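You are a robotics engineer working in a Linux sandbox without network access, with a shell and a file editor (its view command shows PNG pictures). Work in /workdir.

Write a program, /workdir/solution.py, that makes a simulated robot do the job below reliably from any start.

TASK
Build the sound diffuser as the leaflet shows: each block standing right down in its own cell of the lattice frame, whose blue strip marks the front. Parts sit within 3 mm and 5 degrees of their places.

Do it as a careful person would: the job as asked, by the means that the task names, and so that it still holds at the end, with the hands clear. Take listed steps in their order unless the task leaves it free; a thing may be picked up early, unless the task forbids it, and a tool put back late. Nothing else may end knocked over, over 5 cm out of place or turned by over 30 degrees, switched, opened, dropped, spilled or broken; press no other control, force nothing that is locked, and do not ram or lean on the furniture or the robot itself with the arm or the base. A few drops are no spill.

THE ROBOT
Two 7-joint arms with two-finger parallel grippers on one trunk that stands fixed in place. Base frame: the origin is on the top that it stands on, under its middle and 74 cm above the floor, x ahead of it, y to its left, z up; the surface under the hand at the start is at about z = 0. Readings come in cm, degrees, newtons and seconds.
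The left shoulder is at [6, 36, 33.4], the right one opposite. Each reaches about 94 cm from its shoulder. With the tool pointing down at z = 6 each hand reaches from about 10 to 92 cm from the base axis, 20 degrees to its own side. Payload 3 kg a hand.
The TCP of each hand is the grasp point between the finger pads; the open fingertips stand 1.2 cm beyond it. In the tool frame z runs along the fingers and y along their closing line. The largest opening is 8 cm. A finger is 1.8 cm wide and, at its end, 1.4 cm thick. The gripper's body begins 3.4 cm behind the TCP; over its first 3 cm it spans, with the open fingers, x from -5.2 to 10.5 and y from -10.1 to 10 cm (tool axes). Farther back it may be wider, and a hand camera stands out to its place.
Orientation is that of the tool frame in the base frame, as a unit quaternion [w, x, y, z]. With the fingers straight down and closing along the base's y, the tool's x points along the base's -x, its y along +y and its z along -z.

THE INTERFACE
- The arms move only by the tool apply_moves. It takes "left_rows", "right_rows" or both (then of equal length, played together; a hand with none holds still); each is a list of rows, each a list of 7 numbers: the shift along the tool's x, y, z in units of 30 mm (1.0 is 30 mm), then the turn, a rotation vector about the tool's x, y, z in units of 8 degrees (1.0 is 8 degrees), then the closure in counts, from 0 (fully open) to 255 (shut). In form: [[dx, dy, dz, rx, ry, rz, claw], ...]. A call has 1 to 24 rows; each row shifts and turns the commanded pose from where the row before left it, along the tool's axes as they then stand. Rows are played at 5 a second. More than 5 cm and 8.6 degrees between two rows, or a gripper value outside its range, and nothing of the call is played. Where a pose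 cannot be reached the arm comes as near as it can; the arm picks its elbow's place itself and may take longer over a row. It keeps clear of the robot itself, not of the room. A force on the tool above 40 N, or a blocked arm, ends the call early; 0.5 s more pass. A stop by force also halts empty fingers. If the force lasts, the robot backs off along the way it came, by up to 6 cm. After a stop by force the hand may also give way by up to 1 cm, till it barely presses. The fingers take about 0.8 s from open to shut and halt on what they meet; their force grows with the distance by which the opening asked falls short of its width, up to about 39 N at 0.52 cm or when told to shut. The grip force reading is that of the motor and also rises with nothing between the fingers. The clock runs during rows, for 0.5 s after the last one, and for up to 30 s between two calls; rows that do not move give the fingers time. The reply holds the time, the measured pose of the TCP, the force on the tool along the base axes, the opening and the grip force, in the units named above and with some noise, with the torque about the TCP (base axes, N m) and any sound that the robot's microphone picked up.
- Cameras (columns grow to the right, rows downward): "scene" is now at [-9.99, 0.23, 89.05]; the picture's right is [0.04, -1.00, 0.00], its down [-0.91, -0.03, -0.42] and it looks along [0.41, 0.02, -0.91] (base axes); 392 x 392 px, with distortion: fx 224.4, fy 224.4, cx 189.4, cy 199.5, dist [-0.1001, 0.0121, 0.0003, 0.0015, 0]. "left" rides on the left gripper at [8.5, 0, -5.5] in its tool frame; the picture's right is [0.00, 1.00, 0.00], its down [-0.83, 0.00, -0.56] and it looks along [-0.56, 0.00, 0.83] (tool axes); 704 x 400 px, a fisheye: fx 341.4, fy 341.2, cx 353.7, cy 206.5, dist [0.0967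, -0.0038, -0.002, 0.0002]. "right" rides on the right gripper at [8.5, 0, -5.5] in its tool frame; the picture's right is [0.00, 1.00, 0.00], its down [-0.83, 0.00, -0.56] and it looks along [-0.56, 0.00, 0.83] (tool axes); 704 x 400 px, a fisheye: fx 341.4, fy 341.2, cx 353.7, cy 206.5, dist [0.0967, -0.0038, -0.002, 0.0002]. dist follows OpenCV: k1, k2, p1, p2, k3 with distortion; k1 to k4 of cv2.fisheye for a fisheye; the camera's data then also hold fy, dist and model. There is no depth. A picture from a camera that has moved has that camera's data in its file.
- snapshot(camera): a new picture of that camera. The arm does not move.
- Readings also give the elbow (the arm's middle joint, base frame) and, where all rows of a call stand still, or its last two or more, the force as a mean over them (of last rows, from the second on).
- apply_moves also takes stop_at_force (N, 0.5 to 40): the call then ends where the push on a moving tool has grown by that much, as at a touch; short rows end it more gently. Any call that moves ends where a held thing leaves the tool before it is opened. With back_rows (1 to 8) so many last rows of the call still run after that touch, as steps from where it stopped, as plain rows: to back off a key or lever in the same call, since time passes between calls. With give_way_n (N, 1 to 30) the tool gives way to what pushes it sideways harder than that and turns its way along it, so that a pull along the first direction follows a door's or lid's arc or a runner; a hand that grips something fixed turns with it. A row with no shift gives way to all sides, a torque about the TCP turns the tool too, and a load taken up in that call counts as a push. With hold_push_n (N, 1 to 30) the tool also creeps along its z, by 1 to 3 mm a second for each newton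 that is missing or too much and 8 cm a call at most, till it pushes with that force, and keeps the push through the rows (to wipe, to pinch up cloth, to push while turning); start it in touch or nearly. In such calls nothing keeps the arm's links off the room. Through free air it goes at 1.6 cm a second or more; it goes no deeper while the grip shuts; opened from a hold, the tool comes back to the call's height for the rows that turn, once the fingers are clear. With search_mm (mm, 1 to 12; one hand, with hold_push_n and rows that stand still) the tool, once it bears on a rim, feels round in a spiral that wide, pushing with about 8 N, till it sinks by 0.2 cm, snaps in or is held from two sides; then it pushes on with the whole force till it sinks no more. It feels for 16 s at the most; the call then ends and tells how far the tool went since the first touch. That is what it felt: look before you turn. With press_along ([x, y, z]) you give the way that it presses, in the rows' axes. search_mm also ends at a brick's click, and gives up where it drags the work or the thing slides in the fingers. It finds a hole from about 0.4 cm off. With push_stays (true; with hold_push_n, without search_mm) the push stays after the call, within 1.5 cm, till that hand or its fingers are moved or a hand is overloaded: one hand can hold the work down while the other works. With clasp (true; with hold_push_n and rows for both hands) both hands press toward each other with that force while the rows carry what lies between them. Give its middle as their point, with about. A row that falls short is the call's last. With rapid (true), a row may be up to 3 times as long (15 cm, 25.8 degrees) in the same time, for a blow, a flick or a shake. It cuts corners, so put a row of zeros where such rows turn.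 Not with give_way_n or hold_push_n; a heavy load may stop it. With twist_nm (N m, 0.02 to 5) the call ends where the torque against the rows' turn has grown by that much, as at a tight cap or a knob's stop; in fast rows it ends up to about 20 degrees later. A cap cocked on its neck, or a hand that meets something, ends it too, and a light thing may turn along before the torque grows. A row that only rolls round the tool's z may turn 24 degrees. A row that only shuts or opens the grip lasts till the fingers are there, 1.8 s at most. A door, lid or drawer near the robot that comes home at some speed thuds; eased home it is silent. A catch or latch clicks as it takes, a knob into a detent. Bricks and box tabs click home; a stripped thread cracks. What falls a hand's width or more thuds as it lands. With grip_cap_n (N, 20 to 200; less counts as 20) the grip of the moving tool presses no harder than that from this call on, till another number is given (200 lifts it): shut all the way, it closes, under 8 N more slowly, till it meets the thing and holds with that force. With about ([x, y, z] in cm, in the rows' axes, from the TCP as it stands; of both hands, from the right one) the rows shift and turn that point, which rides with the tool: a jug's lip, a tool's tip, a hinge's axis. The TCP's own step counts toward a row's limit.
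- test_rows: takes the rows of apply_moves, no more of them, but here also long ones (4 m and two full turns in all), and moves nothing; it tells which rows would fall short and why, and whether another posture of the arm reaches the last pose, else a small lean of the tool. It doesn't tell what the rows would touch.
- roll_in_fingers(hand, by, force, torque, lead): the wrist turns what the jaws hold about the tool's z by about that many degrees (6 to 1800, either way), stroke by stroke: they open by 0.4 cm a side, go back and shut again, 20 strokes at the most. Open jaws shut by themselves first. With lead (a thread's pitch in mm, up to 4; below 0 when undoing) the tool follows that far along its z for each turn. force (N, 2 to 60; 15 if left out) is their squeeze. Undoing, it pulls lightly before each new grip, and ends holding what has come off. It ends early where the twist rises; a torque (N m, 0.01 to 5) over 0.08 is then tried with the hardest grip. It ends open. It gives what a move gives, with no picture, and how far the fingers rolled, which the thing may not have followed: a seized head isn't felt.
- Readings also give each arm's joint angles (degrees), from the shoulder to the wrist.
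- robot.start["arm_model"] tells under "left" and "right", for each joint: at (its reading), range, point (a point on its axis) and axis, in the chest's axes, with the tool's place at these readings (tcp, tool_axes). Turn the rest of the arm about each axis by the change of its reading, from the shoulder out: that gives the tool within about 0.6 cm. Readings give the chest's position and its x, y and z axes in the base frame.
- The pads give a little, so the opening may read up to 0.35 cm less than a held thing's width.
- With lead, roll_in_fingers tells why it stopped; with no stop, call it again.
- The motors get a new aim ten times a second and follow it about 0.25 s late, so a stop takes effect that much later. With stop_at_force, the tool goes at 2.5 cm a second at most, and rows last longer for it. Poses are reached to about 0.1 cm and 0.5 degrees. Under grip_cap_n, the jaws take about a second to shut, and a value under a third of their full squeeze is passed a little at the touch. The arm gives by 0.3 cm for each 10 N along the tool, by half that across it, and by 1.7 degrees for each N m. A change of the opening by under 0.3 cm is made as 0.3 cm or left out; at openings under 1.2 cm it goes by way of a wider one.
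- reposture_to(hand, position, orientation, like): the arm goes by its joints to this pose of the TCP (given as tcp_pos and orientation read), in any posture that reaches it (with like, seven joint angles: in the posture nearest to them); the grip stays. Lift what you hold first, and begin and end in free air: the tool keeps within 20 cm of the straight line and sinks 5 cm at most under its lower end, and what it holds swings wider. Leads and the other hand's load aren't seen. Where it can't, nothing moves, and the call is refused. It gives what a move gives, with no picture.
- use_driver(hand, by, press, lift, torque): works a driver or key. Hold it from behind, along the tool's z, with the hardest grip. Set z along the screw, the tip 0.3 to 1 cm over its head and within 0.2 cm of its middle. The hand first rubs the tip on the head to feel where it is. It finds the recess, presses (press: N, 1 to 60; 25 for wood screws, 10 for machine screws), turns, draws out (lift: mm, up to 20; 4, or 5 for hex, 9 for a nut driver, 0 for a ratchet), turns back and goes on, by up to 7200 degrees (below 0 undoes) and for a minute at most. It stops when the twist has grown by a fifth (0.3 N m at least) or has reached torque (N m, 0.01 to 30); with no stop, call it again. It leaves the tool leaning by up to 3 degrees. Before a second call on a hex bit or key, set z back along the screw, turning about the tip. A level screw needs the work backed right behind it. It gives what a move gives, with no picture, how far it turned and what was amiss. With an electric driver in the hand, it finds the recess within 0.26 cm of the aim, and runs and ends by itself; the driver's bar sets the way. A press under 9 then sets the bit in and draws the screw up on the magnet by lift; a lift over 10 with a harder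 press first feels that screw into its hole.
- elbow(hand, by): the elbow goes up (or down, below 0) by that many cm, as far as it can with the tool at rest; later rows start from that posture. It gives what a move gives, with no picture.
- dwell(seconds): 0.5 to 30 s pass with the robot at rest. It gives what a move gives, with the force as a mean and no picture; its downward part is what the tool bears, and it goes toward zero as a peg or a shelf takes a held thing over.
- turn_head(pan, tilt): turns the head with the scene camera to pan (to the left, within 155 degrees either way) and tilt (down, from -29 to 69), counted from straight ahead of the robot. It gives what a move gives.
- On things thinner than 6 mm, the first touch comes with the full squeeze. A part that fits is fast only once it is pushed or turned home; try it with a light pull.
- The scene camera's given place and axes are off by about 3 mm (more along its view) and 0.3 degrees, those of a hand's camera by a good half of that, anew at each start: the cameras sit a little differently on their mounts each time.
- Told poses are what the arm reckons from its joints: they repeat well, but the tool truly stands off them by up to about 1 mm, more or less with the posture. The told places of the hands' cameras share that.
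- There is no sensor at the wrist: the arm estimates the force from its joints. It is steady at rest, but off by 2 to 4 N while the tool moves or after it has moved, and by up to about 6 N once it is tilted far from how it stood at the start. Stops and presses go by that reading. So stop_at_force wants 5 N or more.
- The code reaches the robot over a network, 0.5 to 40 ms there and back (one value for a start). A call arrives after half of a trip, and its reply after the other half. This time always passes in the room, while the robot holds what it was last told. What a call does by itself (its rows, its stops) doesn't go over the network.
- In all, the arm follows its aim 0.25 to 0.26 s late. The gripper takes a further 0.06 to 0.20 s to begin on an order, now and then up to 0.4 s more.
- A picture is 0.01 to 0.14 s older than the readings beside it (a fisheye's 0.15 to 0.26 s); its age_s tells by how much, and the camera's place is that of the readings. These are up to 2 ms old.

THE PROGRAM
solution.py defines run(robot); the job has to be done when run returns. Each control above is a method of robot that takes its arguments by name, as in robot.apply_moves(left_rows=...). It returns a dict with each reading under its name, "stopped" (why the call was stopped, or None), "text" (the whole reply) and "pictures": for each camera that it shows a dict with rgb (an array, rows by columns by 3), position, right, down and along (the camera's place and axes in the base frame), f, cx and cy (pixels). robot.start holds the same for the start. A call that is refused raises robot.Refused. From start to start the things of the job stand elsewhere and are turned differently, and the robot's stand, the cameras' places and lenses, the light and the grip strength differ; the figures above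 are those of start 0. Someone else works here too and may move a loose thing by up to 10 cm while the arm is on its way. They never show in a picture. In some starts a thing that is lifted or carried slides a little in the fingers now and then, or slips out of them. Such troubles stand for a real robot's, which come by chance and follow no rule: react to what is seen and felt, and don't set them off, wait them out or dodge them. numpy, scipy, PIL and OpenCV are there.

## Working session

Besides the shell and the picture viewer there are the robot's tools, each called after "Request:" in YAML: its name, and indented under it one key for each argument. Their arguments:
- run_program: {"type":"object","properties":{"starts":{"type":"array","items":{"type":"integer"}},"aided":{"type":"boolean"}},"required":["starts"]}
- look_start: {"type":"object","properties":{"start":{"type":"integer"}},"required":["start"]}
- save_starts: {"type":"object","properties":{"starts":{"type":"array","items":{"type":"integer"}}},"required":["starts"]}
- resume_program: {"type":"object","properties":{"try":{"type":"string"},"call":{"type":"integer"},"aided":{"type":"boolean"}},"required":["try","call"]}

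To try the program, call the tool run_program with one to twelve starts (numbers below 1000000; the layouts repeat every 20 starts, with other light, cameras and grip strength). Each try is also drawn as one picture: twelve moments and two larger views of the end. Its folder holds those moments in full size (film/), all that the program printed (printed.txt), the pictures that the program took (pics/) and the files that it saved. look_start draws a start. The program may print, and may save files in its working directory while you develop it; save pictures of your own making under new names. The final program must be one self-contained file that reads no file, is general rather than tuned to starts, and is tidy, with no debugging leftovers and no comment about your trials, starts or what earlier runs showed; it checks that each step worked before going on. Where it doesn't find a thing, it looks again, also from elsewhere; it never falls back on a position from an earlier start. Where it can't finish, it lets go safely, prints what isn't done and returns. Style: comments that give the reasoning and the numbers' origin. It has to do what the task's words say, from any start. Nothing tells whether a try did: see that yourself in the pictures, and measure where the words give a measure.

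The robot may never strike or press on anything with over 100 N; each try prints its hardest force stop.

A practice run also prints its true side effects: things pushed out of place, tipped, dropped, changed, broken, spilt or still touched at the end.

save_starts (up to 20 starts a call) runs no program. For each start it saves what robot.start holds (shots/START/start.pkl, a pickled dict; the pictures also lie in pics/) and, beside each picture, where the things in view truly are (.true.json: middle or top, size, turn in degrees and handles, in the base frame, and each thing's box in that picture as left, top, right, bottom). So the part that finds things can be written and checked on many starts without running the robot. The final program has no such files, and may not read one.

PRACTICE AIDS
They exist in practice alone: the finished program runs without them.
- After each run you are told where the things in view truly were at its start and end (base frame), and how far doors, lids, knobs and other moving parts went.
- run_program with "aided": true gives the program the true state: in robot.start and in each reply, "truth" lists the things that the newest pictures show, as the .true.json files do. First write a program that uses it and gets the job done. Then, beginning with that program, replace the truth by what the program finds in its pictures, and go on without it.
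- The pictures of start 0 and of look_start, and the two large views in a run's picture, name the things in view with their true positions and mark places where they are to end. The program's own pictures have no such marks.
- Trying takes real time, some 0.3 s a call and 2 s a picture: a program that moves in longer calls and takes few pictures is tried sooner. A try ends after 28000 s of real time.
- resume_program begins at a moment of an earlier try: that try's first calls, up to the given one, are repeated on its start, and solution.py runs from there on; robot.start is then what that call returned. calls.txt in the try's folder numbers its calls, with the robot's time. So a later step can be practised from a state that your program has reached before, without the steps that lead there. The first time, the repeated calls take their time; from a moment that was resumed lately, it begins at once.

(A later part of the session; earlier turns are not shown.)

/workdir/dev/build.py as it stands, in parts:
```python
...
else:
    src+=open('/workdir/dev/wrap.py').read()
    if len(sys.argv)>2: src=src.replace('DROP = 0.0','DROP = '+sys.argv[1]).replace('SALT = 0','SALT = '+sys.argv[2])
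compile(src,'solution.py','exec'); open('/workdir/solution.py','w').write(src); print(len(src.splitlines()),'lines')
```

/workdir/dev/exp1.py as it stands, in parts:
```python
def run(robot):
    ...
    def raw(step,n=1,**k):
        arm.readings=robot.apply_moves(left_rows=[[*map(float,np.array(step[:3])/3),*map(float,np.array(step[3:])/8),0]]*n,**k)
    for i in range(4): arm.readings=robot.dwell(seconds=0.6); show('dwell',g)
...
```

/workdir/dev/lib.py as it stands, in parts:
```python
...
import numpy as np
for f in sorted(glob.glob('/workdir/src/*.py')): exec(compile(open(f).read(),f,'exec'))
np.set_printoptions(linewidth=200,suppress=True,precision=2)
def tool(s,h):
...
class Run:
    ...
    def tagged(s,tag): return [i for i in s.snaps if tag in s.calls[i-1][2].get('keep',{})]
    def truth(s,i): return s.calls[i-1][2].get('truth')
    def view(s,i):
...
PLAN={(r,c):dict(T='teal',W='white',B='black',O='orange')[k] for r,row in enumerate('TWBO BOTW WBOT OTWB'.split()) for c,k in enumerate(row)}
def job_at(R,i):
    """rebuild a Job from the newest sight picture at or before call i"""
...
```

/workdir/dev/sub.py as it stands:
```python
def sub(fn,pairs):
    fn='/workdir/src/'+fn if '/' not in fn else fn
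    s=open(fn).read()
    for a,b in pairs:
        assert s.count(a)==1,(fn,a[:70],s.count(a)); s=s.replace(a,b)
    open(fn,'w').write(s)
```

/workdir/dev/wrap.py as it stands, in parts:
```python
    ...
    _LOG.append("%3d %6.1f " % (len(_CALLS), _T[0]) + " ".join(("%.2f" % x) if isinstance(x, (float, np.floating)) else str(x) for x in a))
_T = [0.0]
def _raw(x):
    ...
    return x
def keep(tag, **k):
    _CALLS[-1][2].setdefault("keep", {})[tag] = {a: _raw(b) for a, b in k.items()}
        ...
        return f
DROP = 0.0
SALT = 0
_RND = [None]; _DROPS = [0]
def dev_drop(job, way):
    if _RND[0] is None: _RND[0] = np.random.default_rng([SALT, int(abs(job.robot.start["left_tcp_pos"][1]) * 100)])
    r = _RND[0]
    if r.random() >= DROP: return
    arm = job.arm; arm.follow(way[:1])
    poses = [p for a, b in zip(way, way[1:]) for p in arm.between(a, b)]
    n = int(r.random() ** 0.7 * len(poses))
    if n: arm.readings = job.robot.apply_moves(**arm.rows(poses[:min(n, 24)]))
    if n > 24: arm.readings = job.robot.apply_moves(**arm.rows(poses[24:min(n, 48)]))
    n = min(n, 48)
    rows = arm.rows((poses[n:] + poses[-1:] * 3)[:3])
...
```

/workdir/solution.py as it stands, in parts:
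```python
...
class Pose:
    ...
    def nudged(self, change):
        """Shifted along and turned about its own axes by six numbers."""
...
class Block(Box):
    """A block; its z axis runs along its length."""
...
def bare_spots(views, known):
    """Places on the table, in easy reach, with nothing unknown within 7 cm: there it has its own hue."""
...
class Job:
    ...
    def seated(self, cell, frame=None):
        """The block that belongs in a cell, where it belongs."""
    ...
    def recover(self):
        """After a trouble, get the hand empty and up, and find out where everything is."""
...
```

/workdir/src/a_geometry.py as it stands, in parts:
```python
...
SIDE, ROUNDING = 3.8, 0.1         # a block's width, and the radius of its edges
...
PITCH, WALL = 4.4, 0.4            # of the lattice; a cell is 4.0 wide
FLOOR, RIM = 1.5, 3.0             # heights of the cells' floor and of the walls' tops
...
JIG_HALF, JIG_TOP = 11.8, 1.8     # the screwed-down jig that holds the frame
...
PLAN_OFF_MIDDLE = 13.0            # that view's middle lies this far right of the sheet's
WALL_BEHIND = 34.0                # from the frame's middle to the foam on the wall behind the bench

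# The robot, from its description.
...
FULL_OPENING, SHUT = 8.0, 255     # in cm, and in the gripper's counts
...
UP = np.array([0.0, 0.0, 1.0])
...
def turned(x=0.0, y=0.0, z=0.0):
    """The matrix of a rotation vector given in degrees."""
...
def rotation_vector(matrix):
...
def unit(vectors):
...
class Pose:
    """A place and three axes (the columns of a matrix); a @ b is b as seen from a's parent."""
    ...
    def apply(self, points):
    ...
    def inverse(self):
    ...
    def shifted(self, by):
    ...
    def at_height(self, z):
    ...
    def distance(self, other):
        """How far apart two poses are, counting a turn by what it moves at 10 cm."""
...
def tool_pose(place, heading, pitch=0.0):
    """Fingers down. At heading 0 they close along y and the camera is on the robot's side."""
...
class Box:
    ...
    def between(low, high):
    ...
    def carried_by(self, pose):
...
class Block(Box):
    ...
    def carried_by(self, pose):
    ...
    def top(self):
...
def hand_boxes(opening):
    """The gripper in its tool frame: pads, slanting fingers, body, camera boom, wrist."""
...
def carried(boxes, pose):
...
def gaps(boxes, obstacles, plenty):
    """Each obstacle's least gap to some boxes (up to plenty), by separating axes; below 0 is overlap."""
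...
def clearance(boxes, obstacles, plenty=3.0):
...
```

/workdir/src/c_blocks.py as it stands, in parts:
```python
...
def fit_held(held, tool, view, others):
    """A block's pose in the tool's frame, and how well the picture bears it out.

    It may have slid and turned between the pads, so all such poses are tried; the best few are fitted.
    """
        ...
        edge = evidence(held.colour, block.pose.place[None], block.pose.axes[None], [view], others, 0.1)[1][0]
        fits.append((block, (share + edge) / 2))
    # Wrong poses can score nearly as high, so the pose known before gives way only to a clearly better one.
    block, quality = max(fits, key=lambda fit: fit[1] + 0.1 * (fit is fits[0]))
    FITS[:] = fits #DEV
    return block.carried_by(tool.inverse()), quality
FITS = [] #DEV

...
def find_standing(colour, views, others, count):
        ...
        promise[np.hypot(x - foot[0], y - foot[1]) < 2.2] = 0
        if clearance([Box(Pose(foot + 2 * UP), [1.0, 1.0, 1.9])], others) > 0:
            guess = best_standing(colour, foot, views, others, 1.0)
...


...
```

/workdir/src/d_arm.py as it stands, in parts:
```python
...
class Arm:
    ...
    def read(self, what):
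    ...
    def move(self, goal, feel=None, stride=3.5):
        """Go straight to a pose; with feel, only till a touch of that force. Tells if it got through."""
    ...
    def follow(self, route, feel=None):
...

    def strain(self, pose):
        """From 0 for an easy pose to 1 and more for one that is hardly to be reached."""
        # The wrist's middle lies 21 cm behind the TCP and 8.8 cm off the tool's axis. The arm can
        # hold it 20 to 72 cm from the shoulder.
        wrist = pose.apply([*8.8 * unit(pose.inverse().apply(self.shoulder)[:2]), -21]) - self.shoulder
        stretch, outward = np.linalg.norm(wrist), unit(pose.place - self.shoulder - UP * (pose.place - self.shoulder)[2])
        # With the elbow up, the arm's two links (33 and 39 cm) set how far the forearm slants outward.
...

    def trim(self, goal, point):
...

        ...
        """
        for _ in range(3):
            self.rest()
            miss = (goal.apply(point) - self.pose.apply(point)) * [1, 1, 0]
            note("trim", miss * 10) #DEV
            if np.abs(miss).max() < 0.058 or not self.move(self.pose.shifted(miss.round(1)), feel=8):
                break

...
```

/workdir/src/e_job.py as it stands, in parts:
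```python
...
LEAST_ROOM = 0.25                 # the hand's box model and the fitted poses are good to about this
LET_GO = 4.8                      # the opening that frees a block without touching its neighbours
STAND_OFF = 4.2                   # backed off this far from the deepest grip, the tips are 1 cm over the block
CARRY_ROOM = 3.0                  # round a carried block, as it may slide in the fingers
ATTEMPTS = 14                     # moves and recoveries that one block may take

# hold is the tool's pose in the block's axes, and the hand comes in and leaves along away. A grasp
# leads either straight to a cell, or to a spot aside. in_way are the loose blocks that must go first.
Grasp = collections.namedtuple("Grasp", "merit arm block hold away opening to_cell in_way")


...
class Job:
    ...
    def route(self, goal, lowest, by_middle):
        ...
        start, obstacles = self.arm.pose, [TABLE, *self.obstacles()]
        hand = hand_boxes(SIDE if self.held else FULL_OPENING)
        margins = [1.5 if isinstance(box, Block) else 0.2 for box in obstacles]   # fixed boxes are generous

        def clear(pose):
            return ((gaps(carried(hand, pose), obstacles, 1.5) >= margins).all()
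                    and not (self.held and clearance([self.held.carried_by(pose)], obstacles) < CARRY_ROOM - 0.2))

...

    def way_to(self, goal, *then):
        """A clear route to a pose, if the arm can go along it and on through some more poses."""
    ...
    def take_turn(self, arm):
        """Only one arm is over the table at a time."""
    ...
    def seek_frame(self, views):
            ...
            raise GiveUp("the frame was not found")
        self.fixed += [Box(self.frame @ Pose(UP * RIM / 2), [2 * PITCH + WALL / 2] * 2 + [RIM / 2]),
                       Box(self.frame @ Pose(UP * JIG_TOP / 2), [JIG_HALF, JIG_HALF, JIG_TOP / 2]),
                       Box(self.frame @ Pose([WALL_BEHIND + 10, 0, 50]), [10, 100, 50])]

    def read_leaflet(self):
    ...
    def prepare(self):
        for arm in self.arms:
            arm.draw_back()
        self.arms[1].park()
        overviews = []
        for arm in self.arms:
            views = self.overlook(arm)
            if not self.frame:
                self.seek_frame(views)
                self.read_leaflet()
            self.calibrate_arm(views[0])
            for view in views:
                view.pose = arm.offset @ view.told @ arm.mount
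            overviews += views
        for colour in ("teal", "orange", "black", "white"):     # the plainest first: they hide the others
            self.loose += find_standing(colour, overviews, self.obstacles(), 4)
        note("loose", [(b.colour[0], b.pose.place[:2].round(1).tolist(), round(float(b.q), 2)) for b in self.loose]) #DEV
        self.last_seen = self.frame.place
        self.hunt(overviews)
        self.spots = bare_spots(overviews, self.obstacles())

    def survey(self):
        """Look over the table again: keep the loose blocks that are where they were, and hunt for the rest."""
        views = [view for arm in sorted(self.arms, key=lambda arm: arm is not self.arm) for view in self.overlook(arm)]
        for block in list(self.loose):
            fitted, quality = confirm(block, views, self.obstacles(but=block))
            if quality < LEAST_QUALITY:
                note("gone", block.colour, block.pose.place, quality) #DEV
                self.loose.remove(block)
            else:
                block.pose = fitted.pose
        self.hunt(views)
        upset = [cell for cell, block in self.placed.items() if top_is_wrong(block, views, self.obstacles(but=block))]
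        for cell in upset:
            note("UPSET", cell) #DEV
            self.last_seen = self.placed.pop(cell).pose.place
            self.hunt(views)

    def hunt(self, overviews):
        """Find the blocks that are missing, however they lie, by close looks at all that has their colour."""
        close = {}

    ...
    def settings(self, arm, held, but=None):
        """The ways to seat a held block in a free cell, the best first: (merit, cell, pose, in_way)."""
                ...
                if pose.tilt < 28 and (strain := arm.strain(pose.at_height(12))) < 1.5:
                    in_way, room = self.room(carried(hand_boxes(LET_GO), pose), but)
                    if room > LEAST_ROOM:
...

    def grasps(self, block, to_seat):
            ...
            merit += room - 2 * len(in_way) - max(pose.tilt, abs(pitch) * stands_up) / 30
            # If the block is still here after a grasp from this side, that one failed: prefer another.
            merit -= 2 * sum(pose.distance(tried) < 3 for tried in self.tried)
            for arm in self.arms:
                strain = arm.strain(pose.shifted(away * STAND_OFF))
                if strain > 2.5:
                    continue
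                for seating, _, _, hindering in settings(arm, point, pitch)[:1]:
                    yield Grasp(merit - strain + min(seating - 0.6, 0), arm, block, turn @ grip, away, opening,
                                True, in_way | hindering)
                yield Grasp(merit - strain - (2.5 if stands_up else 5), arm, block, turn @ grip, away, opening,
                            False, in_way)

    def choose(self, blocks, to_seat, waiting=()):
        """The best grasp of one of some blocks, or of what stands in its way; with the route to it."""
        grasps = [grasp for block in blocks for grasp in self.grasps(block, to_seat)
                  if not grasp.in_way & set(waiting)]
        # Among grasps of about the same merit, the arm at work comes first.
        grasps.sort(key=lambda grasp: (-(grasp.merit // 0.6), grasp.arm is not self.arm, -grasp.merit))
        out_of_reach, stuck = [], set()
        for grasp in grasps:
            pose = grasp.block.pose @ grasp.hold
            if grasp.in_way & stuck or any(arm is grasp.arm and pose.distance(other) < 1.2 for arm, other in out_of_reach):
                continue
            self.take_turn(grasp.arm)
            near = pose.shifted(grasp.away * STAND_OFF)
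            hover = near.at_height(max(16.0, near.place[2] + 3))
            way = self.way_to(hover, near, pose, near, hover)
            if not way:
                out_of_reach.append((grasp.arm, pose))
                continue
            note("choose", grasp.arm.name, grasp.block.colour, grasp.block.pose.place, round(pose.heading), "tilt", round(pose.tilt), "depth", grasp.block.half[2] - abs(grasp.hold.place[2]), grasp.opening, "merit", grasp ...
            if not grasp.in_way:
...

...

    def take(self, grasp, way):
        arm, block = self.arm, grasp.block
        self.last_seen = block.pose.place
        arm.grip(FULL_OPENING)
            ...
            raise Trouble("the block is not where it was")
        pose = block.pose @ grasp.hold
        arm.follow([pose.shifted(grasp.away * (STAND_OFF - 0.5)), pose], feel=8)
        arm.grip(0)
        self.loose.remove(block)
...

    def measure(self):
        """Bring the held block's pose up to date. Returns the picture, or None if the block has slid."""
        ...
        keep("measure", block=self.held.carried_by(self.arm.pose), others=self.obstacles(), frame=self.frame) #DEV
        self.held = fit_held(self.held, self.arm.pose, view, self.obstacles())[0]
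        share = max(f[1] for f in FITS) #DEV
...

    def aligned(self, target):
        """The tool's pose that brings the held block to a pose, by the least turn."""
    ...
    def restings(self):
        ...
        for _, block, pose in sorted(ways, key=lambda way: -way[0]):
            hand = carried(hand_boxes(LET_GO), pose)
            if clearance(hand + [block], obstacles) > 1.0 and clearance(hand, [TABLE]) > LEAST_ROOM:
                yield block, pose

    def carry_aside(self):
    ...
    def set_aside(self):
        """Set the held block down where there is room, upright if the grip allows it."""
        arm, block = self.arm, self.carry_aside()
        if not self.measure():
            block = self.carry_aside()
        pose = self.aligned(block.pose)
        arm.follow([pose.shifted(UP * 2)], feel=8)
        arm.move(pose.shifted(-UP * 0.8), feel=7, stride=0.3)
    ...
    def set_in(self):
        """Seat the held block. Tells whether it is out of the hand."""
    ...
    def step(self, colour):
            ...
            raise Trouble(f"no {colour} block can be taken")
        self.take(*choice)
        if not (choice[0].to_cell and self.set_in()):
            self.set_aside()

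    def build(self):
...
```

```bash
cd /workdir; cp -r src src_v2; cat > /tmp/e.py <<'E'
exec(open('/workdir/dev/sub.py').read())
sub('a_geometry.py',[
('''WALL_BEHIND = 34.0                # from the frame's middle to the foam on the wall behind the bench
''','''
# The bench, from the frame's middle.
WALL_BEHIND = 34.0                # the foam on the wall
OTHER_PARTS = 32.0                # to the right, the small parts of another kit
OTHER_WORK = (58.0, -45.0)        # to either side, other work with leaflets like ours
'''),
])
sub('c_blocks.py',[
('''        fits.append((block, (share + edge) / 2))
    # Wrong poses can score nearly as high, so the pose known before gives way only to a clearly better one.
    block, quality = max(fits, key=lambda fit: fit[1] + 0.1 * (fit is fits[0]))
    FITS[:] = fits #DEV
    return block.carried_by(tool.inverse()), quality
''','''        # Wrong poses can score nearly as high, turned ones above all when only an end face shows. So
        # the pose known before gives way only to a clearly better one.
        turn = np.linalg.norm(rotation_vector(block.pose.axes @ starts[0].pose.axes.T))
        fits.append((block, (share + edge) / 2 + 0.1 * (start is starts[0]) - min(turn / 150, 0.15)))
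    FITS[:] = fits #DEV
    return max(fits, key=lambda fit: fit[1])[0].carried_by(tool.inverse())
'''),
('''    """A block's pose in the tool's frame, and how well the picture bears it out.
''','''    """A held block's pose in the tool's frame.
'''),
('Box(Pose(foot + 2 * UP), [1.0, 1.0, 1.9])','Box(Pose(foot + 2.5 * UP), [1.0, 1.0, 1.0])'),
])
sub('d_arm.py',[
('''    def strain(self, pose):
        """From 0 for an easy pose to 1 and more for one that is hardly to be reached."""
        # The wrist's middle lies 21 cm behind the TCP and 8.8 cm off the tool's axis. The arm can
        # hold it 20 to 72 cm from the shoulder.
        wrist = pose.apply([*8.8 * unit(pose.inverse().apply(self.shoulder)[:2]), -21]) - self.shoulder
''','''    def forearm_end(self, pose):
        """The forearm's wide end: 21 cm behind the TCP and 8.8 cm off the tool's axis, on the shoulder's side."""
        x, y = unit(pose.inverse().apply(self.shoulder)[:2])
        return Box(pose @ Pose([8.8 * x, 8.8 * y, -21], [[x, -y, 0], [y, x, 0], UP]), [5, 12, 5])

    def boxes(self, pose, opening):
        return [*carried(hand_boxes(opening), pose), self.forearm_end(pose)]

    def strain(self, pose):
        """From 0 for an easy pose to 1 and more for one that is hardly to be reached."""
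        # The arm can hold the forearm's end 20 to 72 cm from the shoulder.
        wrist = self.forearm_end(pose).pose.place - self.shoulder
'''),
])
sub('e_job.py',[
('''ATTEMPTS = 14                     # moves and recoveries that one block may take

# hold is the tool's pose in the block's axes, and the hand comes in and leaves along away. A grasp
# leads either straight to a cell, or to a spot aside. in_way are the loose blocks that must go first.
Grasp = collections.namedtuple("Grasp", "merit arm block hold away opening to_cell in_way")
''','''TIPS_TOGETHER = 1.2               # the opening at which both fingertips bear on a block's top
ATTEMPTS = 20                     # moves and recoveries that one block may take

# hold is the tool's pose in the block's axes, and the hand comes in and leaves along away. in_way are
# the loose blocks that must go first. A grasp leads either straight to a cell, or to a spot aside;
# one with a stroke only drags the block that far.
Grasp = collections.namedtuple("Grasp", "merit arm block hold away opening in_way to_cell stroke",
                               defaults=(False, np.zeros(3)))
'''),
('''        hand = hand_boxes(SIDE if self.held else FULL_OPENING)
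''','''        opening = SIDE if self.held else FULL_OPENING
'''),
('gaps(carried(hand, pose), obstacles, 1.5)','gaps(self.arm.boxes(pose, opening), obstacles, 1.5)'),
('''        self.fixed += [Box(self.frame @ Pose(UP * RIM / 2), [2 * PITCH + WALL / 2] * 2 + [RIM / 2]),
                       Box(self.frame @ Pose(UP * JIG_TOP / 2), [JIG_HALF, JIG_HALF, JIG_TOP / 2]),
                       Box(self.frame @ Pose([WALL_BEHIND + 10, 0, 50]), [10, 100, 50])]
''','''        lattice = 2 * PITCH + WALL / 2
        self.fixed += carried([Box.between([-lattice, -lattice, 0], [lattice, lattice, RIM]),
                               Box.between([-JIG_HALF, -JIG_HALF, 0], [JIG_HALF, JIG_HALF, JIG_TOP]),
                               Box.between([WALL_BEHIND, -100, 0], [60, 100, 100]),
                               Box.between([-10, -OTHER_PARTS, 0], [18, -50, 1.2]),
                               *(Box.between([-15, y, 0], [40, 2 * y, 28]) for y in OTHER_WORK)], self.frame)
'''),
('in_way, room = self.room(carried(hand_boxes(LET_GO), pose), but)','in_way, room = self.room(arm.boxes(pose, LET_GO), but)'),
('''            # If the block is still here after a grasp from this side, that one failed: prefer another.
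            merit -= 2 * sum(pose.distance(tried) < 3 for tried in self.tried)
            for arm in self.arms:
                strain = arm.strain(pose.shifted(away * STAND_OFF))
                if strain > 2.5:
                    continue
                for seating, _, _, hindering in settings(arm, point, pitch)[:1]:
                    yield Grasp(merit - strain + min(seating - 0.6, 0), arm, block, turn @ grip, away, opening,
                                True, in_way | hindering)
                yield Grasp(merit - strain - (2.5 if stands_up else 5), arm, block, turn @ grip, away, opening,
                            False, in_way)

    def choose(self, blocks, to_seat, waiting=()):
        """The best grasp of one of some blocks, or of what stands in its way; with the route to it."""
        grasps = [grasp for block in blocks for grasp in self.grasps(block, to_seat)
                  if not grasp.in_way & set(waiting)]
        # Among grasps of about the same merit, the arm at work comes first.
        grasps.sort(key=lambda grasp: (-(grasp.merit // 0.6), grasp.arm is not self.arm, -grasp.merit))
        out_of_reach, stuck = [], set()
        for grasp in grasps:
            pose = grasp.block.pose @ grasp.hold
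            if grasp.in_way & stuck or any(arm is grasp.arm and pose.distance(other) < 1.2 for arm, other in out_of_reach):
                continue
            self.take_turn(grasp.arm)
            near = pose.shifted(grasp.away * STAND_OFF)
            hover = near.at_height(max(16.0, near.place[2] + 3))
            way = self.way_to(hover, near, pose, near, hover)
            if not way:
                out_of_reach.append((grasp.arm, pose))
                continue
''','''            for arm in self.arms:
                strain = arm.strain(pose.shifted(away * STAND_OFF))
                if strain > 2.5 or clearance([arm.forearm_end(pose)], self.obstacles(), 1.0) < 0:
                    continue
                for seating, _, _, hindering in settings(arm, point, pitch)[:1]:
                    yield Grasp(merit - strain + min(seating - 0.6, 0), arm, block, turn @ grip, away, opening,
                                in_way | hindering, to_cell=True)
                yield Grasp(merit - strain - (2.5 if stands_up else 5), arm, block, turn @ grip, away, opening, in_way)

    def strokes(self, block):
        """The straight ways on which a block can slide into the open, in steps of 2 cm: for each
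        direction a list of (stroke, how much less hemmed in it lies there, loose blocks on the way)."""
        obstacles = self.obstacles(but=block)
        before = gaps([block], obstacles, 12.0)
        for heading in range(0, 360, 15):
            steps, in_way = [], set()
            for stroke in np.outer(np.arange(2, 25, 2), self.frame.axes @ turned(z=heading)[:, 0]):
                gap = gaps([block.carried_by(Pose(stroke))], obstacles, 12.0)
                in_way = in_way | set(itertools.compress(obstacles, gap < np.minimum(before, 0.5) - 0.3))
                if not in_way <= set(self.loose):
                    break
                steps.append((stroke, sum(np.exp(-max(was, 0) / 4) - np.exp(-max(now, 0) / 4) for box, was, now
                                          in zip(obstacles, before, gap) if box in self.fixed), in_way))
            yield steps

    def drags(self, block):
        """All ways to draw a block into the open with the fingertips pressed on its top."""
        hand, directions = hand_boxes(TIPS_TOGETHER), list(self.strokes(block))
        for along, heading, pitch in itertools.product((0, 1, -1), range(0, 360, 45), (0, 15, -15, 30, -30)):
            pose = tool_pose(block.pose.apply([0, 0, along * (block.half[2] - 2)]), self.frame.heading + heading, pitch)
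            while clearance(carried(hand, pose), [block]) < 0:
                pose = pose.shifted(UP * 0.2)
            for arm, steps in itertools.product(self.arms, directions):
                under_hand = set()
                for stroke, gain, in_way in [(0 * UP, 0, set()), *steps]:
                    hindering, room = self.room(arm.boxes(pose.shifted(stroke), TIPS_TOGETHER), block)
                    strain, under_hand = arm.strain(pose.shifted(stroke)), under_hand | hindering
                    if room < LEAST_ROOM + 0.3 or strain > 1.5:
                        break
                    if gain > 0.1:
                        merit = (4 * gain - np.linalg.norm(stroke) / 20 - abs(pitch) / 60 - abs(along) / 2 - strain
                                 - len(in_way | under_hand))
                        yield Grasp(merit, arm, block, block.pose.inverse() @ pose, UP, TIPS_TOGETHER,
                                    in_way | under_hand, stroke=stroke)

    def ranked(self, blocks, to_seat):
        """All grasps of some blocks, the best first, and after them all drags."""
        def rank(grasp):
            # If the block is still here after a grasp from this side, that one failed: prefer another.
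            pose = grasp.block.pose @ grasp.hold
            near = [tried for tried in self.tried if np.abs(tried.place - pose.place).max() < 3]
            merit = grasp.merit - 2 * sum(pose.distance(tried) < 3 for tried in near)
            # Among grasps of about the same merit, the arm at work comes first.
            return -(merit // 0.6), grasp.arm is not self.arm, -merit

        yield from sorted((grasp for block in blocks for grasp in self.grasps(block, to_seat)), key=rank)
        yield from sorted((grasp for block in blocks for grasp in self.drags(block)), key=rank)

    def choose(self, blocks, to_seat, waiting=()):
        """The best grasp of one of some blocks, or of what stands in its way; with the route to it."""
        out_of_reach, stuck = [], set(waiting)
        for grasp in self.ranked(blocks, to_seat):
            pose = grasp.block.pose @ grasp.hold
            end = pose.shifted(grasp.stroke)
            if grasp.in_way & stuck or any(arm is grasp.arm and end.distance(other) < 1.2 for arm, other in out_of_reach):
                continue
            self.take_turn(grasp.arm)
            near = pose.shifted(grasp.away * STAND_OFF)
            hover = near.at_height(max(16.0, near.place[2] + 3))
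            way = self.way_to(hover, near, pose, end, near.shifted(grasp.stroke), hover.shifted(grasp.stroke))
            if not way:
                out_of_reach.append((grasp.arm, end))
                continue
'''),
('''"cell" if grasp.to_cell else "ASIDE", "in_way"''','''"cell" if grasp.to_cell else "ASIDE", grasp.stroke[:2] if grasp.stroke.any() else "", "in_way"'''),
('''    def take(self, grasp, way):
        arm, block = self.arm, grasp.block
''','''    def approach(self, grasp, way):
        """Bring the fingers to just over a block. Returns the tool's pose for the grasp, as last seen."""
        arm, block = self.arm, grasp.block
'''),
('''        pose = block.pose @ grasp.hold
        arm.follow([pose.shifted(grasp.away * (STAND_OFF - 0.5)), pose], feel=8)
''','''        return block.pose @ grasp.hold

    def drag(self, grasp, way):
        """Draw a block out of a place where the fingers cannot get round it, and see where it ends up."""
        arm, pose = self.arm, self.approach(grasp, way)
        arm.follow([pose.shifted(UP * 1.5)], feel=8)
        arm.move(pose.shifted(-UP * 0.8), feel=6, stride=0.3)
        # The arm gives by 0.3 cm for 10 N, so this is the press that it keeps through the stroke.
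        arm.move(arm.pose.shifted(-UP * 0.3))
        arm.move(arm.pose.shifted(grasp.stroke), feel=20, stride=1.1)
        self.loose.remove(grasp.block)
        self.last_seen = arm.pose.place
        arm.follow([arm.pose.shifted(UP * STAND_OFF)])
        self.survey()

    def take(self, grasp, way):
        arm, block, pose = self.arm, grasp.block, self.approach(grasp, way)
        arm.follow([pose.shifted(grasp.away * (STAND_OFF - 0.5)), pose], feel=8)
'''),
('self.held = fit_held(self.held, self.arm.pose, view, self.obstacles())[0]','self.held = fit_held(self.held, self.arm.pose, view, self.obstacles())'),
('''            hand = carried(hand_boxes(LET_GO), pose)
            if clearance(hand + [block]''','''            hand = arm.boxes(pose, LET_GO)
            if clearance(hand + [block]'''),
('''        arm, block = self.arm, self.carry_aside()
        if not self.measure():
            block = self.carry_aside()
        pose = self.aligned(block.pose)
''','''        for _ in range(3):
            block = self.carry_aside()
            if self.measure():
                break
        arm, pose = self.arm, self.aligned(block.pose)
'''),
('''        self.take(*choice)
        if not (choice[0].to_cell and self.set_in()):
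            self.set_aside()
''','''        grasp, way = choice
        if grasp.stroke.any():
            self.drag(grasp, way)
        else:
            self.take(grasp, way)
            if not (grasp.to_cell and self.set_in()):
                self.set_aside()
'''),
])
E
python3 /tmp/e.py; cat dev/plan.py | head -40
cat > /tmp/a.py <<'E'
exec(open('/workdir/dev/lib.py').read())
for name,call,col in (('020_start11',855,'black'),('020_start10',1419,'black'),('020_start16',453,'white')):
    R=Run(name); print(name); import os; os.system(f"grep -a 'hunt' /workdir/runs/{name}/notes.txt | tail -2 | cut -c1-150; tail -4 /workdir/runs/{name}/notes.txt | cut -c1-150")
E
python3 /tmp/a.py
```

```text
# offline planner test with everything "in reach" if strain < 1.3
exec(open('/workdir/dev/layouts.py').read().split("if __name__")[0])
import sys
class Rb: start=pickle.load(open('/workdir/shots/0/start.pkl','rb'))
R=Run('015_start0'); 
for s in map(int,sys.argv[1:]):
    j=Job(Rb); j.loose=layout(s); j.frame=Pose([35 if s else 25,2.5,0]); j.plan={(r,c):dict(T='teal',W='white',B='black',O='orange')[k] for r,row in enumerate('TWBO BOTW WBOT OTWB'.split()) for c,k in enumerate(row)}
    t=time.time(); G=[g for b in j.loose if b.colour=='white' for g in j.grasps(b,True)]; print(s,len(G),time.time()-t)
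    for b in j.loose:
        if b.colour=='white':
            for g in sorted([g for g in G if g.block is b],key=lambda g:-g.merit)[:4]: p=b.pose@g.hold; print('  ',b.pose.place[:2],g.arm.name,round(p.heading),round(p.tilt),g.opening,g.to_cell,len(g.in_way),round(g.merit,2))
787 1165.1 hunt black [46. -3.  8.] [47.   -5.78  6.75] lean 51.88 q 0.19 3
787 1165.1 hunt black [47. -8.  8.] [48.2  -5.    2.65] lean 89.93 q 0.59 3
983 1449.6 top black 55 0.96
983 1449.6 top black 75 0.95
983 1449.6 top black 30 1.00
984 1451.7 repose right [58.4, -10.7, 1.7, 126.7, -11.9, 86.1, -26.7] None
1319 1930.4 hunt black [44. 20.  7.] [40.98 20.88  2.8 ] lean 80.54 q 0.00 3
1319 1930.4 hunt black [37. 21.  6.] [36.34 21.96  6.12] lean 0.16 q 0.61 3
1546 2263.4 top black 65 0.22
1546 2263.4 top black 75 0.45
1546 2263.4 top black 60 0.98
1547 2265.3 repose right [56.9, -10.8, 3.2, 126.9, -11.8, 85.9, -27.1] None
351  483.5 hunt orange [26. 15.  4.] [26.62 14.62  3.48] lean 70.20 q 0.69 3
453  616.5 hunt white [12.  2.  4.] [12.3   1.6   1.89] lean 89.41 q 0.61 3
560  758.6 move left [30.   20.62 34.42] -90 err [-0.06  0.71 -0.06] [ 0.4  -0.05  0.02] [-0.4, -1.7, -0.4] 4.77 None
562  759.8 top white 100 1.00
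562  759.8 top white 90 0.99
563  762.3 repose left [58.4, -10.6, 1.6, 126.7, -12.0, 85.9, -26.7] None
020_start11
020_start10
020_start16
```

```bash
cd /workdir; cat >> dev/lib.py <<'E'
def refix(j):
    """bring the fixed boxes of a rebuilt job up to date"""
    sheet=[b for b in j.fixed if abs(b.half[0]-8.5)<1e-6]; f=j.frame; j.fixed=Job(_Rb).fixed
    g=globals(); old=g['find_frame']; g['find_frame']=lambda v:f; j.seek_frame([0]); g['find_frame']=old; j.fixed+=sheet
def true_block(t):
    c=t['name'].split()[0]; return c,t
E
cat > /tmp/a.py <<'E'
exec(open('/workdir/dev/lib.py').read())
for name,call in (('020_start11',984),('020_start10',1547),('020_start16',563)):
    R=Run(name); j,b=job_at(R,call); print(name,j.frame.place,len(j.placed),[(b.colour,b.pose.place.round(1).tolist(),round(b.lean)) for b in j.loose if b.lean>5 or len(j.loose)<4 or b.colour=='white'])
    print([ (t['name'][:5],t['centre'],t['yaw'],t['tilt']) for i in R.snaps[-2:] for t in R.truth(i) if 5<t['tilt']<175])
    refix(j)
    for b in j.loose:
        if b.lean>20:
            t=time.time(); G=list(j.grasps(b,True)); t1=time.time()-t; D=sorted(j.drags(b),key=lambda g:-g.merit); print(b.colour,len(G),'grasps',round(t1,1),len(D),'drags',round(time.time()-t-t1,1))
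            for g in D[:3]: p=b.pose@g.hold; print('   ',g.arm.name,p.place,round(p.heading),round(p.tilt),g.stroke,len(g.in_way),round(g.merit,2))
E
python3 /tmp/a.py | cut -c1-300
```

```text
020_start11 [35.07 -2.2   0.  ] 14 [('black', [48.2, -5.0, 2.7], 90), ('black', [35.1, 26.7, 6.0], 0)]
[('black', [48.2, -5.2, 2.6], 16.0, 90), ('black', [48.2, -5.2, 2.6], 16.0, 90)]
black 0 grasps 0.2 448 drags 3.2
    right [48.2  -5.    6.45] 135 0 [ -0.11 -20.     0.  ] 0 4.57
    left [48.2  -5.    6.45] 180 0 [ -0.11 -20.     0.  ] 0 4.36
    right [48.2  -5.    6.45] 180 0 [ -0.11 -20.     0.  ] 0 4.36
020_start10 [30.1   2.67  0.  ] 14 [('black', [44.8, 20.2, 2.0], 89), ('black', [36.1, 38.9, 6.0], 0)]
[('black', [44.7, 20.0, 1.9], -77.0, 90), ('black', [44.7, 20.0, 1.9], -77.0, 90)]
black 0 grasps 0.1 1643 drags 3.5
    right [44.85 20.16  5.37] -135 15 [-9.89  9.91  0.  ] 0 4.84
    right [44.85 20.16  5.37] -135 15 [-8.47  8.5   0.  ] 0 4.56
    right [44.85 20.16  5.37] -135 15 [-13.85   8.02   0.  ] 0 4.52
020_start16 [29.9   2.41  0.  ] 2 [('white', [7.9, -5.6, 2.3], 0), ('orange', [51.4, -36.2, 2.0], 90), ('orange', [26.6, 14.6, 3.5], 70), ('white', [12.4, -3.5, 1.8], 89)]
[('white', [12.3, 1.7, 1.9], 42.0, 90), ('orang', [51.5, -36.1, 1.9], 96.0, 90), ('orang', [26.8, 14.8, 3.4], -140.0, 71), ('white', [12.3, 1.7, 1.9], 42.0, 90), ('orang', [51.5, -36.1, 1.9], 96.0, 90), ('orang', [26.8, 14.8, 3.4], -140.0, 71)]
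orange 0 grasps 0.2 20 drags 2.7
    right [ 49.93 -36.28   5.41] -90 30 [1.73 1.   0.  ] 0 -0.11
    right [ 49.93 -36.28   5.41] -90 30 [1.93 0.52 0.  ] 0 -0.14
    right [ 51.42 -36.18   5.41] -90 30 [0.52 1.93 0.  ] 0 -0.17
orange 112 grasps 0.2 7057 drags 6.8
    right [26.62 14.62  7.68] 135 0 [-0.01 14.    0.  ] 0 6.64
    right [26.62 14.62  7.28] 90 0 [-0.01 14.    0.  ] 0 6.64
    right [26.62 14.62  7.88] -180 0 [-0.01 14.    0.  ] 0 6.62
white 12 grasps 0.2 153 drags 3.0
    left [12.38 -3.52  5.36] 0 30 [  3.63 -13.52   0.  ] 0 3.39
    left [12.38 -3.52  5.36] 0 30 [  4.15 -15.45   0.  ] 0 3.33
    left [12.38 -3.52  5.36] 0 30 [  0.01 -12.     0.  ] 0 3.07
```

```bash
cd /workdir; cat > dev/res.py <<'E'
# python3 dev/res.py run call [drop salt] : solution.py that resumes after that call (a survey comes first)
exec(open('/workdir/dev/lib.py').read())
import sys,base64
from scipy.optimize import least_squares
exec(open('/workdir/dev/wrap.py').read().split('def keep')[0].split('_T = [0.0]')[1])
R=Run(sys.argv[1]); call=int(sys.argv[2]); j,b=job_at(R,call); refix(j)
hi=[i for i in R.snaps if i<R.tagged('sight')[0] and R.view(i).pose.place[2]>40][:4]; over=[]; arms=[]
for name in ('left','right'):
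    V=[R.view(i) for i in R.snaps if R.calls[i-1][1]['camera']==name and i>hi[-1]+25][:14]
    def f(x): return np.concatenate([((Pose().nudged(x[6:])@v.told@Pose().nudged(x[:6])).apply(10*np.eye(3))-v.pose.apply(10*np.eye(3))).ravel() for v in V])
    r=least_squares(f,np.zeros(12)); m,o=Pose().nudged(r.x[:6]),Pose().nudged(r.x[6:]); arms.append([_raw(m),_raw(o),V[0].table]); print(name,r.cost)
    for i in hi:
        if R.calls[i-1][1]['camera']==name: v=R.view(i); v.pose=o@v.told@m; over.append(v)
j0,_=job_at(R,R.tagged('sight')[0]); refix(j0)
last=[c for c in R.calls[:call] if c[0]=='apply_moves'][-1][1]; act=0 if 'left_rows' in last else 1
S=dict(arms=arms,frame=_raw(j.frame),fixed=_raw(j.fixed),placed=list(j.placed),loose=_raw(j.loose),spots=bare_spots(over,j0.obstacles()),act=act,claw=list(last.values())[0][-1][6],plan=PLAN,last=b.pose.place)
src="\n".join(open(f).read() for f in sorted(glob.glob('/workdir/src/*.py')))+'''
import pickle,base64
def cook(x):
    if isinstance(x,list): return [cook(y) for y in x]
    if isinstance(x,tuple):
        return Block(x[1],cook(x[2])) if x[0]=='Block' else Box(cook(x[1]),x[2]) if x[0]=='Box' else Pose(x[1],x[2])
    return x
def _prep(j):
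    S=pickle.loads(base64.b64decode(%r))
    for a,k in zip(j.arms,S['arms']): a.mount,a.offset,a.table=cook(k)
    j.frame,j.fixed,j.loose,j.plan,j.spots,j.last_seen=cook(S['frame']),cook(S['fixed']),cook(S['loose']),S['plan'],S['spots'],S['last']
    j.placed={c:j.seated(c) for c in S['placed']}; j.arm=j.arms[S['act']]; j.arm.claw=S['claw']
    j.recover()
Job.prepare=_prep
''' % base64.b64encode(pickle.dumps(S))+open('/workdir/dev/wrap.py').read()
if len(sys.argv)>3: src=src.replace('DROP = 0.0','DROP = '+sys.argv[3]).replace('SALT = 0','SALT = '+sys.argv[4])
compile(src,'s','exec'); open('/workdir/solution.py','w').write(src)
E
python3 dev/res.py 020_start11 855; grep -a "^8[3-6][0-9] " runs/020_start11/notes.txt | cut -c1-110 | grep -av " top \| test " | tail -22; sed -n '853,857p' runs/020_start11/calls.txt | cut -c1-100
```

```text
left 3.1889702093559402e-27
right 1.1418022045975501e-27
844 1271.7 move left [41.87 -4.46 23.98] 180 err [ 0.48  0.   -0.5 ] [0.25 0.11 0.03] [-1.5, -1.2, -0.9] 3.78 
845 1272.8 trim [-0.29 -0.43 -0.  ]
846 1277.6 move left [41.92 -4.46 13.37] 180 err [-0.09  0.37  0.22] [0. 0. 0.] [0.2, -0.7, 0.1] 3.78 None
847 1278.8 trim [-0.21 -0.7  -0.  ]
848 1279.5 move left [41.91 -4.53 13.41] 180 err [-0.2  0.1 -0.1] [0. 0. 0.] [0.2, -0.3, -0.3] 3.78 None
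849 1280.7 trim [-0.   0.1 -0. ]
850 1282.1 move left [41.89 -4.51 10.17] 180 err [-0.11 -0.49 25.32] [-0.13  0.    0.1 ] [-1.3, -0.6, -0.3] 3.
850 1282.1 foot [41.65 -4.51  2.73] [-0.03 -0.79 12.31]
851 1299.9 feel_in  [-0.06, 0.13, -0.06] [-2.3, -5.2, 6.0]
851 1299.9 foot2 [41.59 -4.52  1.5 ] [-0.65 -0.83  0.01]
852 1301.3 grip 4.80 4.77 0.00 [-0.5, -0.6, -0.1] None
853 1302.2 move left [41.79 -4.37 15.96] 178 err [ 0.84  2.48 -3.9 ] [0.98 0.21 0.56] [-0.2, -0.3, -0.9] 4.77 
855 1303.4 placed [ 0.01 -0.42 -0.02] 0.91 0.82
855 1303.4 TROUBLE no black block can be taken
856 1305.2 move left [41.89 -4.09 33.  ] 179 err [-0.15  0.68  1.04] [0. 0. 0.] [0.9, -0.3, -0.8] 4.77 None
857 1305.9 move left [38.99 -4.02 33.1 ] 179 err [-0.41 -0.74 -0.38] [ 0.01  0.   -0.11] [0.6, -0.9, 0.7] 4.77
858 1308.9 repose left [55.8, -10.8, 4.2, 126.8, -11.8, 86.0, -27.1] None
862 1311.9 move left [30.   20.62 34.42] -90 err [-1.27  0.56 -1.3 ] [-0.47  0.38  0.43] [0.7, -0.6, 0.9] 4.77
863 1312.6 move left [30.   20.62 34.42] -90 err [ 0.32 -1.15  0.3 ] [ 0.12 -0.22 -0.21] [0.4, 0.6, 0.2] 4.77 
866 1315.5 repose left [56.9, -10.8, 3.2, 127.0, -11.9, 85.8, -27.0] None
867 1318.7 repose left [38.6, -55.4, -58.3, 129.6, -44.5, 88.4, -2.4] None
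868 1321.2 repose right [61.1, -10.8, -0.8, 127.0, -12.4, 85.9, -26.3] None
853 1302.2 s apply_moves
854 1303.4 s dwell
855 1303.4 s snapshot
856 1305.2 s apply_moves
857 1305.9 s apply_moves
```

Request:
resume_program:
  try: "020_start11"
  call: 855
  aided: true

```text
start 11: the program ran to its end; ended at 1746 s after 298 calls; force stops 0; side effects: none; picture: runs/021_start11/film.png
truly, at the start (base frame, cm): white block middle [18.5, 16.7, 2.3], turned -77.0 degrees; white block middle [15.4, 8.9, 2.3], turned -78.0 degrees; white block middle [19.3, -16.7, 2.3], turned -76.0 degrees; white block middle [23.2, -26.4, 2.3], turned -108.0 degrees; orange block middle [33.0, 18.9, 3.5], turned -94.0 degrees; orange block middle [32.0, 13.2, 3.5], turned -85.0 degrees; orange block middle [30.6, -17.7, 3.5], turned -83.0 degrees; orange block middle [31.6, -26.8, 3.5], turned 152.0 degrees; teal block middle [45.5, 21.9, 4.8], turned -89.0 degrees; teal block middle [38.7, 15.2, 4.8], turned -88.0 degrees; teal block middle [41.4, -18.8, 4.8], turned -93.0 degrees; teal block middle [42.2, -25.3, 4.8], turned -112.0 degrees; black block middle [34.7, 26.5, 6.0], turned -117.0 degrees; black block middle [45.3, 12.5, 6.0], turned -102.0 degrees; black block middle [47.9, -17.6, 6.0], turned -86.0 degrees; black block middle [54.0, -22.4, 6.0], turned -96.0 degrees
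truly, at the end (base frame, cm): white block middle [28.5, -4.7, 3.8], turned -90.0 degrees; white block middle [41.6, -0.3, 3.8], turned -90.0 degrees; white block middle [37.2, -9.1, 3.8], turned 90.0 degrees; white block middle [32.8, 4.1, 3.8], turned -90.0 degrees; orange block middle [41.7, -9.1, 5.0], turned 180.0 degrees; orange block middle [37.3, -0.3, 5.0], turned -180.0 degrees; orange block middle [28.5, 4.1, 5.0], turned -90.0 degrees; orange block middle [32.9, -4.7, 5.0], turned 90.0 degrees; teal block middle [37.2, -4.7, 6.3], turned -90.0 degrees; teal block middle [41.6, 4.1, 6.3], turned -180.0 degrees; teal block middle [32.8, -9.2, 6.3], turned 0.0 degrees; teal block middle [28.5, -0.3, 6.3], turned -90.0 degrees; black block middle [41.7, -4.8, 7.5], turned 89.0 degrees; black block middle [32.8, -0.3, 7.5], turned 0.0 degrees; black block middle [28.4, -9.1, 7.5], turned 180.0 degrees; black block middle [37.3, 4.1, 7.5], turned 90.0 degrees
cpu 60 robot 1746 calls 298 troubles 0 drops 0 slid 0
```

```bash
cd /workdir; grep -a "choose\|hunt\|aside\|down \|SOUND\|placed" runs/021_start11/notes.txt | cut -c1-170; n=$(grep -an "choose.*\] in_way" runs/021_start11/notes.txt | head -1 | cut -d: -f1); sed -n "$n,$((n+16))p" runs/021_start11/notes.txt | cut -c1-210; python3 dev/res.py 020_start10 1419
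```

```text
 55 1371.6 hunt black [43. -3. 11.] [41.7  -4.47  7.67] lean 1.11 q 0.56 3
 59 1390.2 choose right black [48.28 -5.02  2.63] 0 tilt 0 depth 2.00 1.20 merit 4.02 ASIDE [ -0.11 -20.  ] in_way 0 failed 0
134 1497.1 hunt black [50. -9.  3.] [48.45 -5.21  2.31] lean 89.51 q 0.64 3
138 1515.5 choose right black [48.45 -5.21  2.31] 0 tilt 30 depth 2.03 1.20 merit 2.82 ASIDE [ -0.11 -20.  ] in_way 0 failed 0
213 1625.8 hunt black [ 49. -20.   3.] [ 48.83 -15.23   2.01] lean 89.56 q 0.74 3
217 1639.0 choose right black [ 48.83 -15.23   2.01] 94 tilt 30 depth 1.50 5.60 merit -3.00 ASIDE  in_way 0 failed 0
232 1657.5 aside [ 36. -24.   6.] 0 30 60 failed 0
240 1671.8 down [0.05 0.04 0.06]
247 1678.9 choose right black [ 35.96 -23.96   6.06] 29 tilt 0 depth 2.00 5.60 merit 1.69 cell  in_way 0 failed 0
278 1721.3 placed [ 0.25 -0.19  0.66] 0.71 0.90
 59 1390.2 choose right black [48.28 -5.02  2.63] 0 tilt 0 depth 2.00 1.20 merit 4.02 ASIDE [ -0.11 -20.  ] in_way 0 failed 0
 60 1391.0 grip 8.00 8.00 0.10 [1.6, -0.4, 0.1] None
 61 1392.6 move right [30.1 -2.3 17.5] 90 err [-0.97 -0.37 -0.  ] [0.   0.19 0.12] [0.9, -0.5, -0.4] 8.00 None
 62 1396.1 move right [49.33 -8.87 17.5 ] 0 err [0.89 0.09 0.66] [ 0.09 -0.24 -0.2 ] [0.5, -1.6, 1.5] 8.00 None
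 63 1396.9 move right [49.33 -8.87 16.  ] 0 err [-0.5   0.59 -0.14] [ 0.09  0.22 -0.08] [-0.4, -2.2, 1.9] 8.00 None
 65 1398.0 sight [ 0.52  0.55 -0.19] [-0.03  0.03  0.16] 1.00
 66 1399.5 grip 1.20 1.15 0.00 [-0.3, -2.1, 2.0] None
 67 1402.2 move right [49.4  -8.82 10.61] 0 err [-0.1  -0.6  -0.33] [ 0.12 -0.27  0.22] [0.5, -0.5, 1.1] 1.15 None
 69 1403.3 sight [ 0.55  0.   -0.23] [-0.    0.02 -0.19] 0.94
 70 1405.0 move right [49.44 -8.82  7.89] 0 err [-0.19 -0.    0.29] [-0.34  0.4  -0.05] [0.5, -0.5, 1.0] 1.15 None
 71 1406.9 move right [49.44 -8.82  5.59] 0 err [ 0.31 -0.21  8.89] [ 0.   -0.17 -0.16] [1.2, -1.4, 1.1] 1.15 stopped in row 7 (right hand): the force on the tool changed by as much as was asked; the commanded 
 72 1407.7 move right [49.47 -8.84  6.18] -1 err [0.1 0.1 3. ] [0. 0. 0.] [-1.0, -2.5, 7.8] 1.18 None
 73 1416.2 move right [ 49.37 -28.83   6.48] -1 err [-0.08  0.9  -3.12] [ 0.11 -0.12  0.  ] [0.1, 0.6, 0.5] 1.15 None
 74 1417.2 move right [ 49.37 -28.74  10.37] -1 err [-0.41 -0.78  0.2 ] [-0.11  0.   -0.  ] [0.9, -1.7, 1.3] 1.15 None
 75 1419.2 move right [ 49.32 -28.82  33.  ] -1 err [0.46 0.59 0.66] [ 0.11 -0.    0.  ] [0.2, -1.1, 0.4] 1.15 None
 76 1420.4 move right [ 39.05 -28.76  33.07] -1 err [ 0.55 -0.3  -1.12] [-0.   -0.11 -0.  ] [-0.1, -0.5, 0.5] 1.15 None
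 77 1423.0 repose right [58.9, -10.8, 1.1, 126.9, -11.9, 86.1, -26.8] None
left 4.683301267558374e-19
right 1.3170032812664792e-27
```

Request:
resume_program:
  try: "020_start10"
  call: 1419
  aided: true

```text
start 10: the program ran to its end; ended at 2433 s after 215 calls; force stops 0; side effects: none; picture: runs/022_start10/film.png
truly, at the start (base frame, cm): white block middle [22.2, 28.6, 2.3], turned -106.0 degrees; white block middle [14.9, 16.6, 2.3], turned -73.0 degrees; white block middle [21.0, -13.9, 2.3], turned -89.0 degrees; white block middle [11.9, -17.2, 2.3], turned -106.0 degrees; orange block middle [29.7, 24.5, 3.5], turned -100.0 degrees; orange block middle [26.0, 18.4, 3.5], turned -83.0 degrees; orange block middle [28.7, -13.0, 3.5], turned -89.0 degrees; orange block middle [27.9, -19.3, 3.5], turned -80.0 degrees; teal block middle [36.3, 24.7, 4.8], turned -96.0 degrees; teal block middle [34.3, 18.1, 4.8], turned -92.0 degrees; teal block middle [34.9, -13.3, 4.8], turned -80.0 degrees; teal block middle [35.0, -23.2, 4.8], turned -89.0 degrees; black block middle [42.5, 27.8, 6.0], turned -72.0 degrees; black block middle [40.4, 18.7, 6.0], turned -76.0 degrees; black block middle [42.9, -12.9, 6.0], turned 32.0 degrees; black block middle [45.8, -22.2, 6.0], turned -116.0 degrees
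truly, at the end (base frame, cm): white block middle [23.5, 0.3, 3.8], turned 180.0 degrees; white block middle [36.6, 4.6, 3.8], turned 0.0 degrees; white block middle [27.9, 9.0, 3.8], turned 1.0 degrees; white block middle [32.2, -4.1, 3.8], turned 90.0 degrees; orange block middle [36.7, -4.1, 5.0], turned -90.0 degrees; orange block middle [27.9, 0.3, 5.0], turned -90.0 degrees; orange block middle [23.5, 9.1, 5.0], turned 0.0 degrees; orange block middle [32.3, 4.7, 5.0], turned -90.0 degrees; teal block middle [36.6, 9.0, 6.3], turned -90.0 degrees; teal block middle [23.4, 4.6, 6.3], turned 180.0 degrees; teal block middle [32.2, 0.2, 6.3], turned -90.0 degrees; teal block middle [27.8, -4.1, 6.3], turned 0.0 degrees; black block middle [32.2, 9.1, 7.5], turned 90.0 degrees; black block middle [23.4, -4.1, 7.5], turned 180.0 degrees; black block middle [27.9, 4.7, 7.5], turned 90.0 degrees; black block middle [36.6, 0.3, 7.5], turned 0.0 degrees
cpu 46 robot 2433 calls 215 troubles 0 drops 0 slid 0
```

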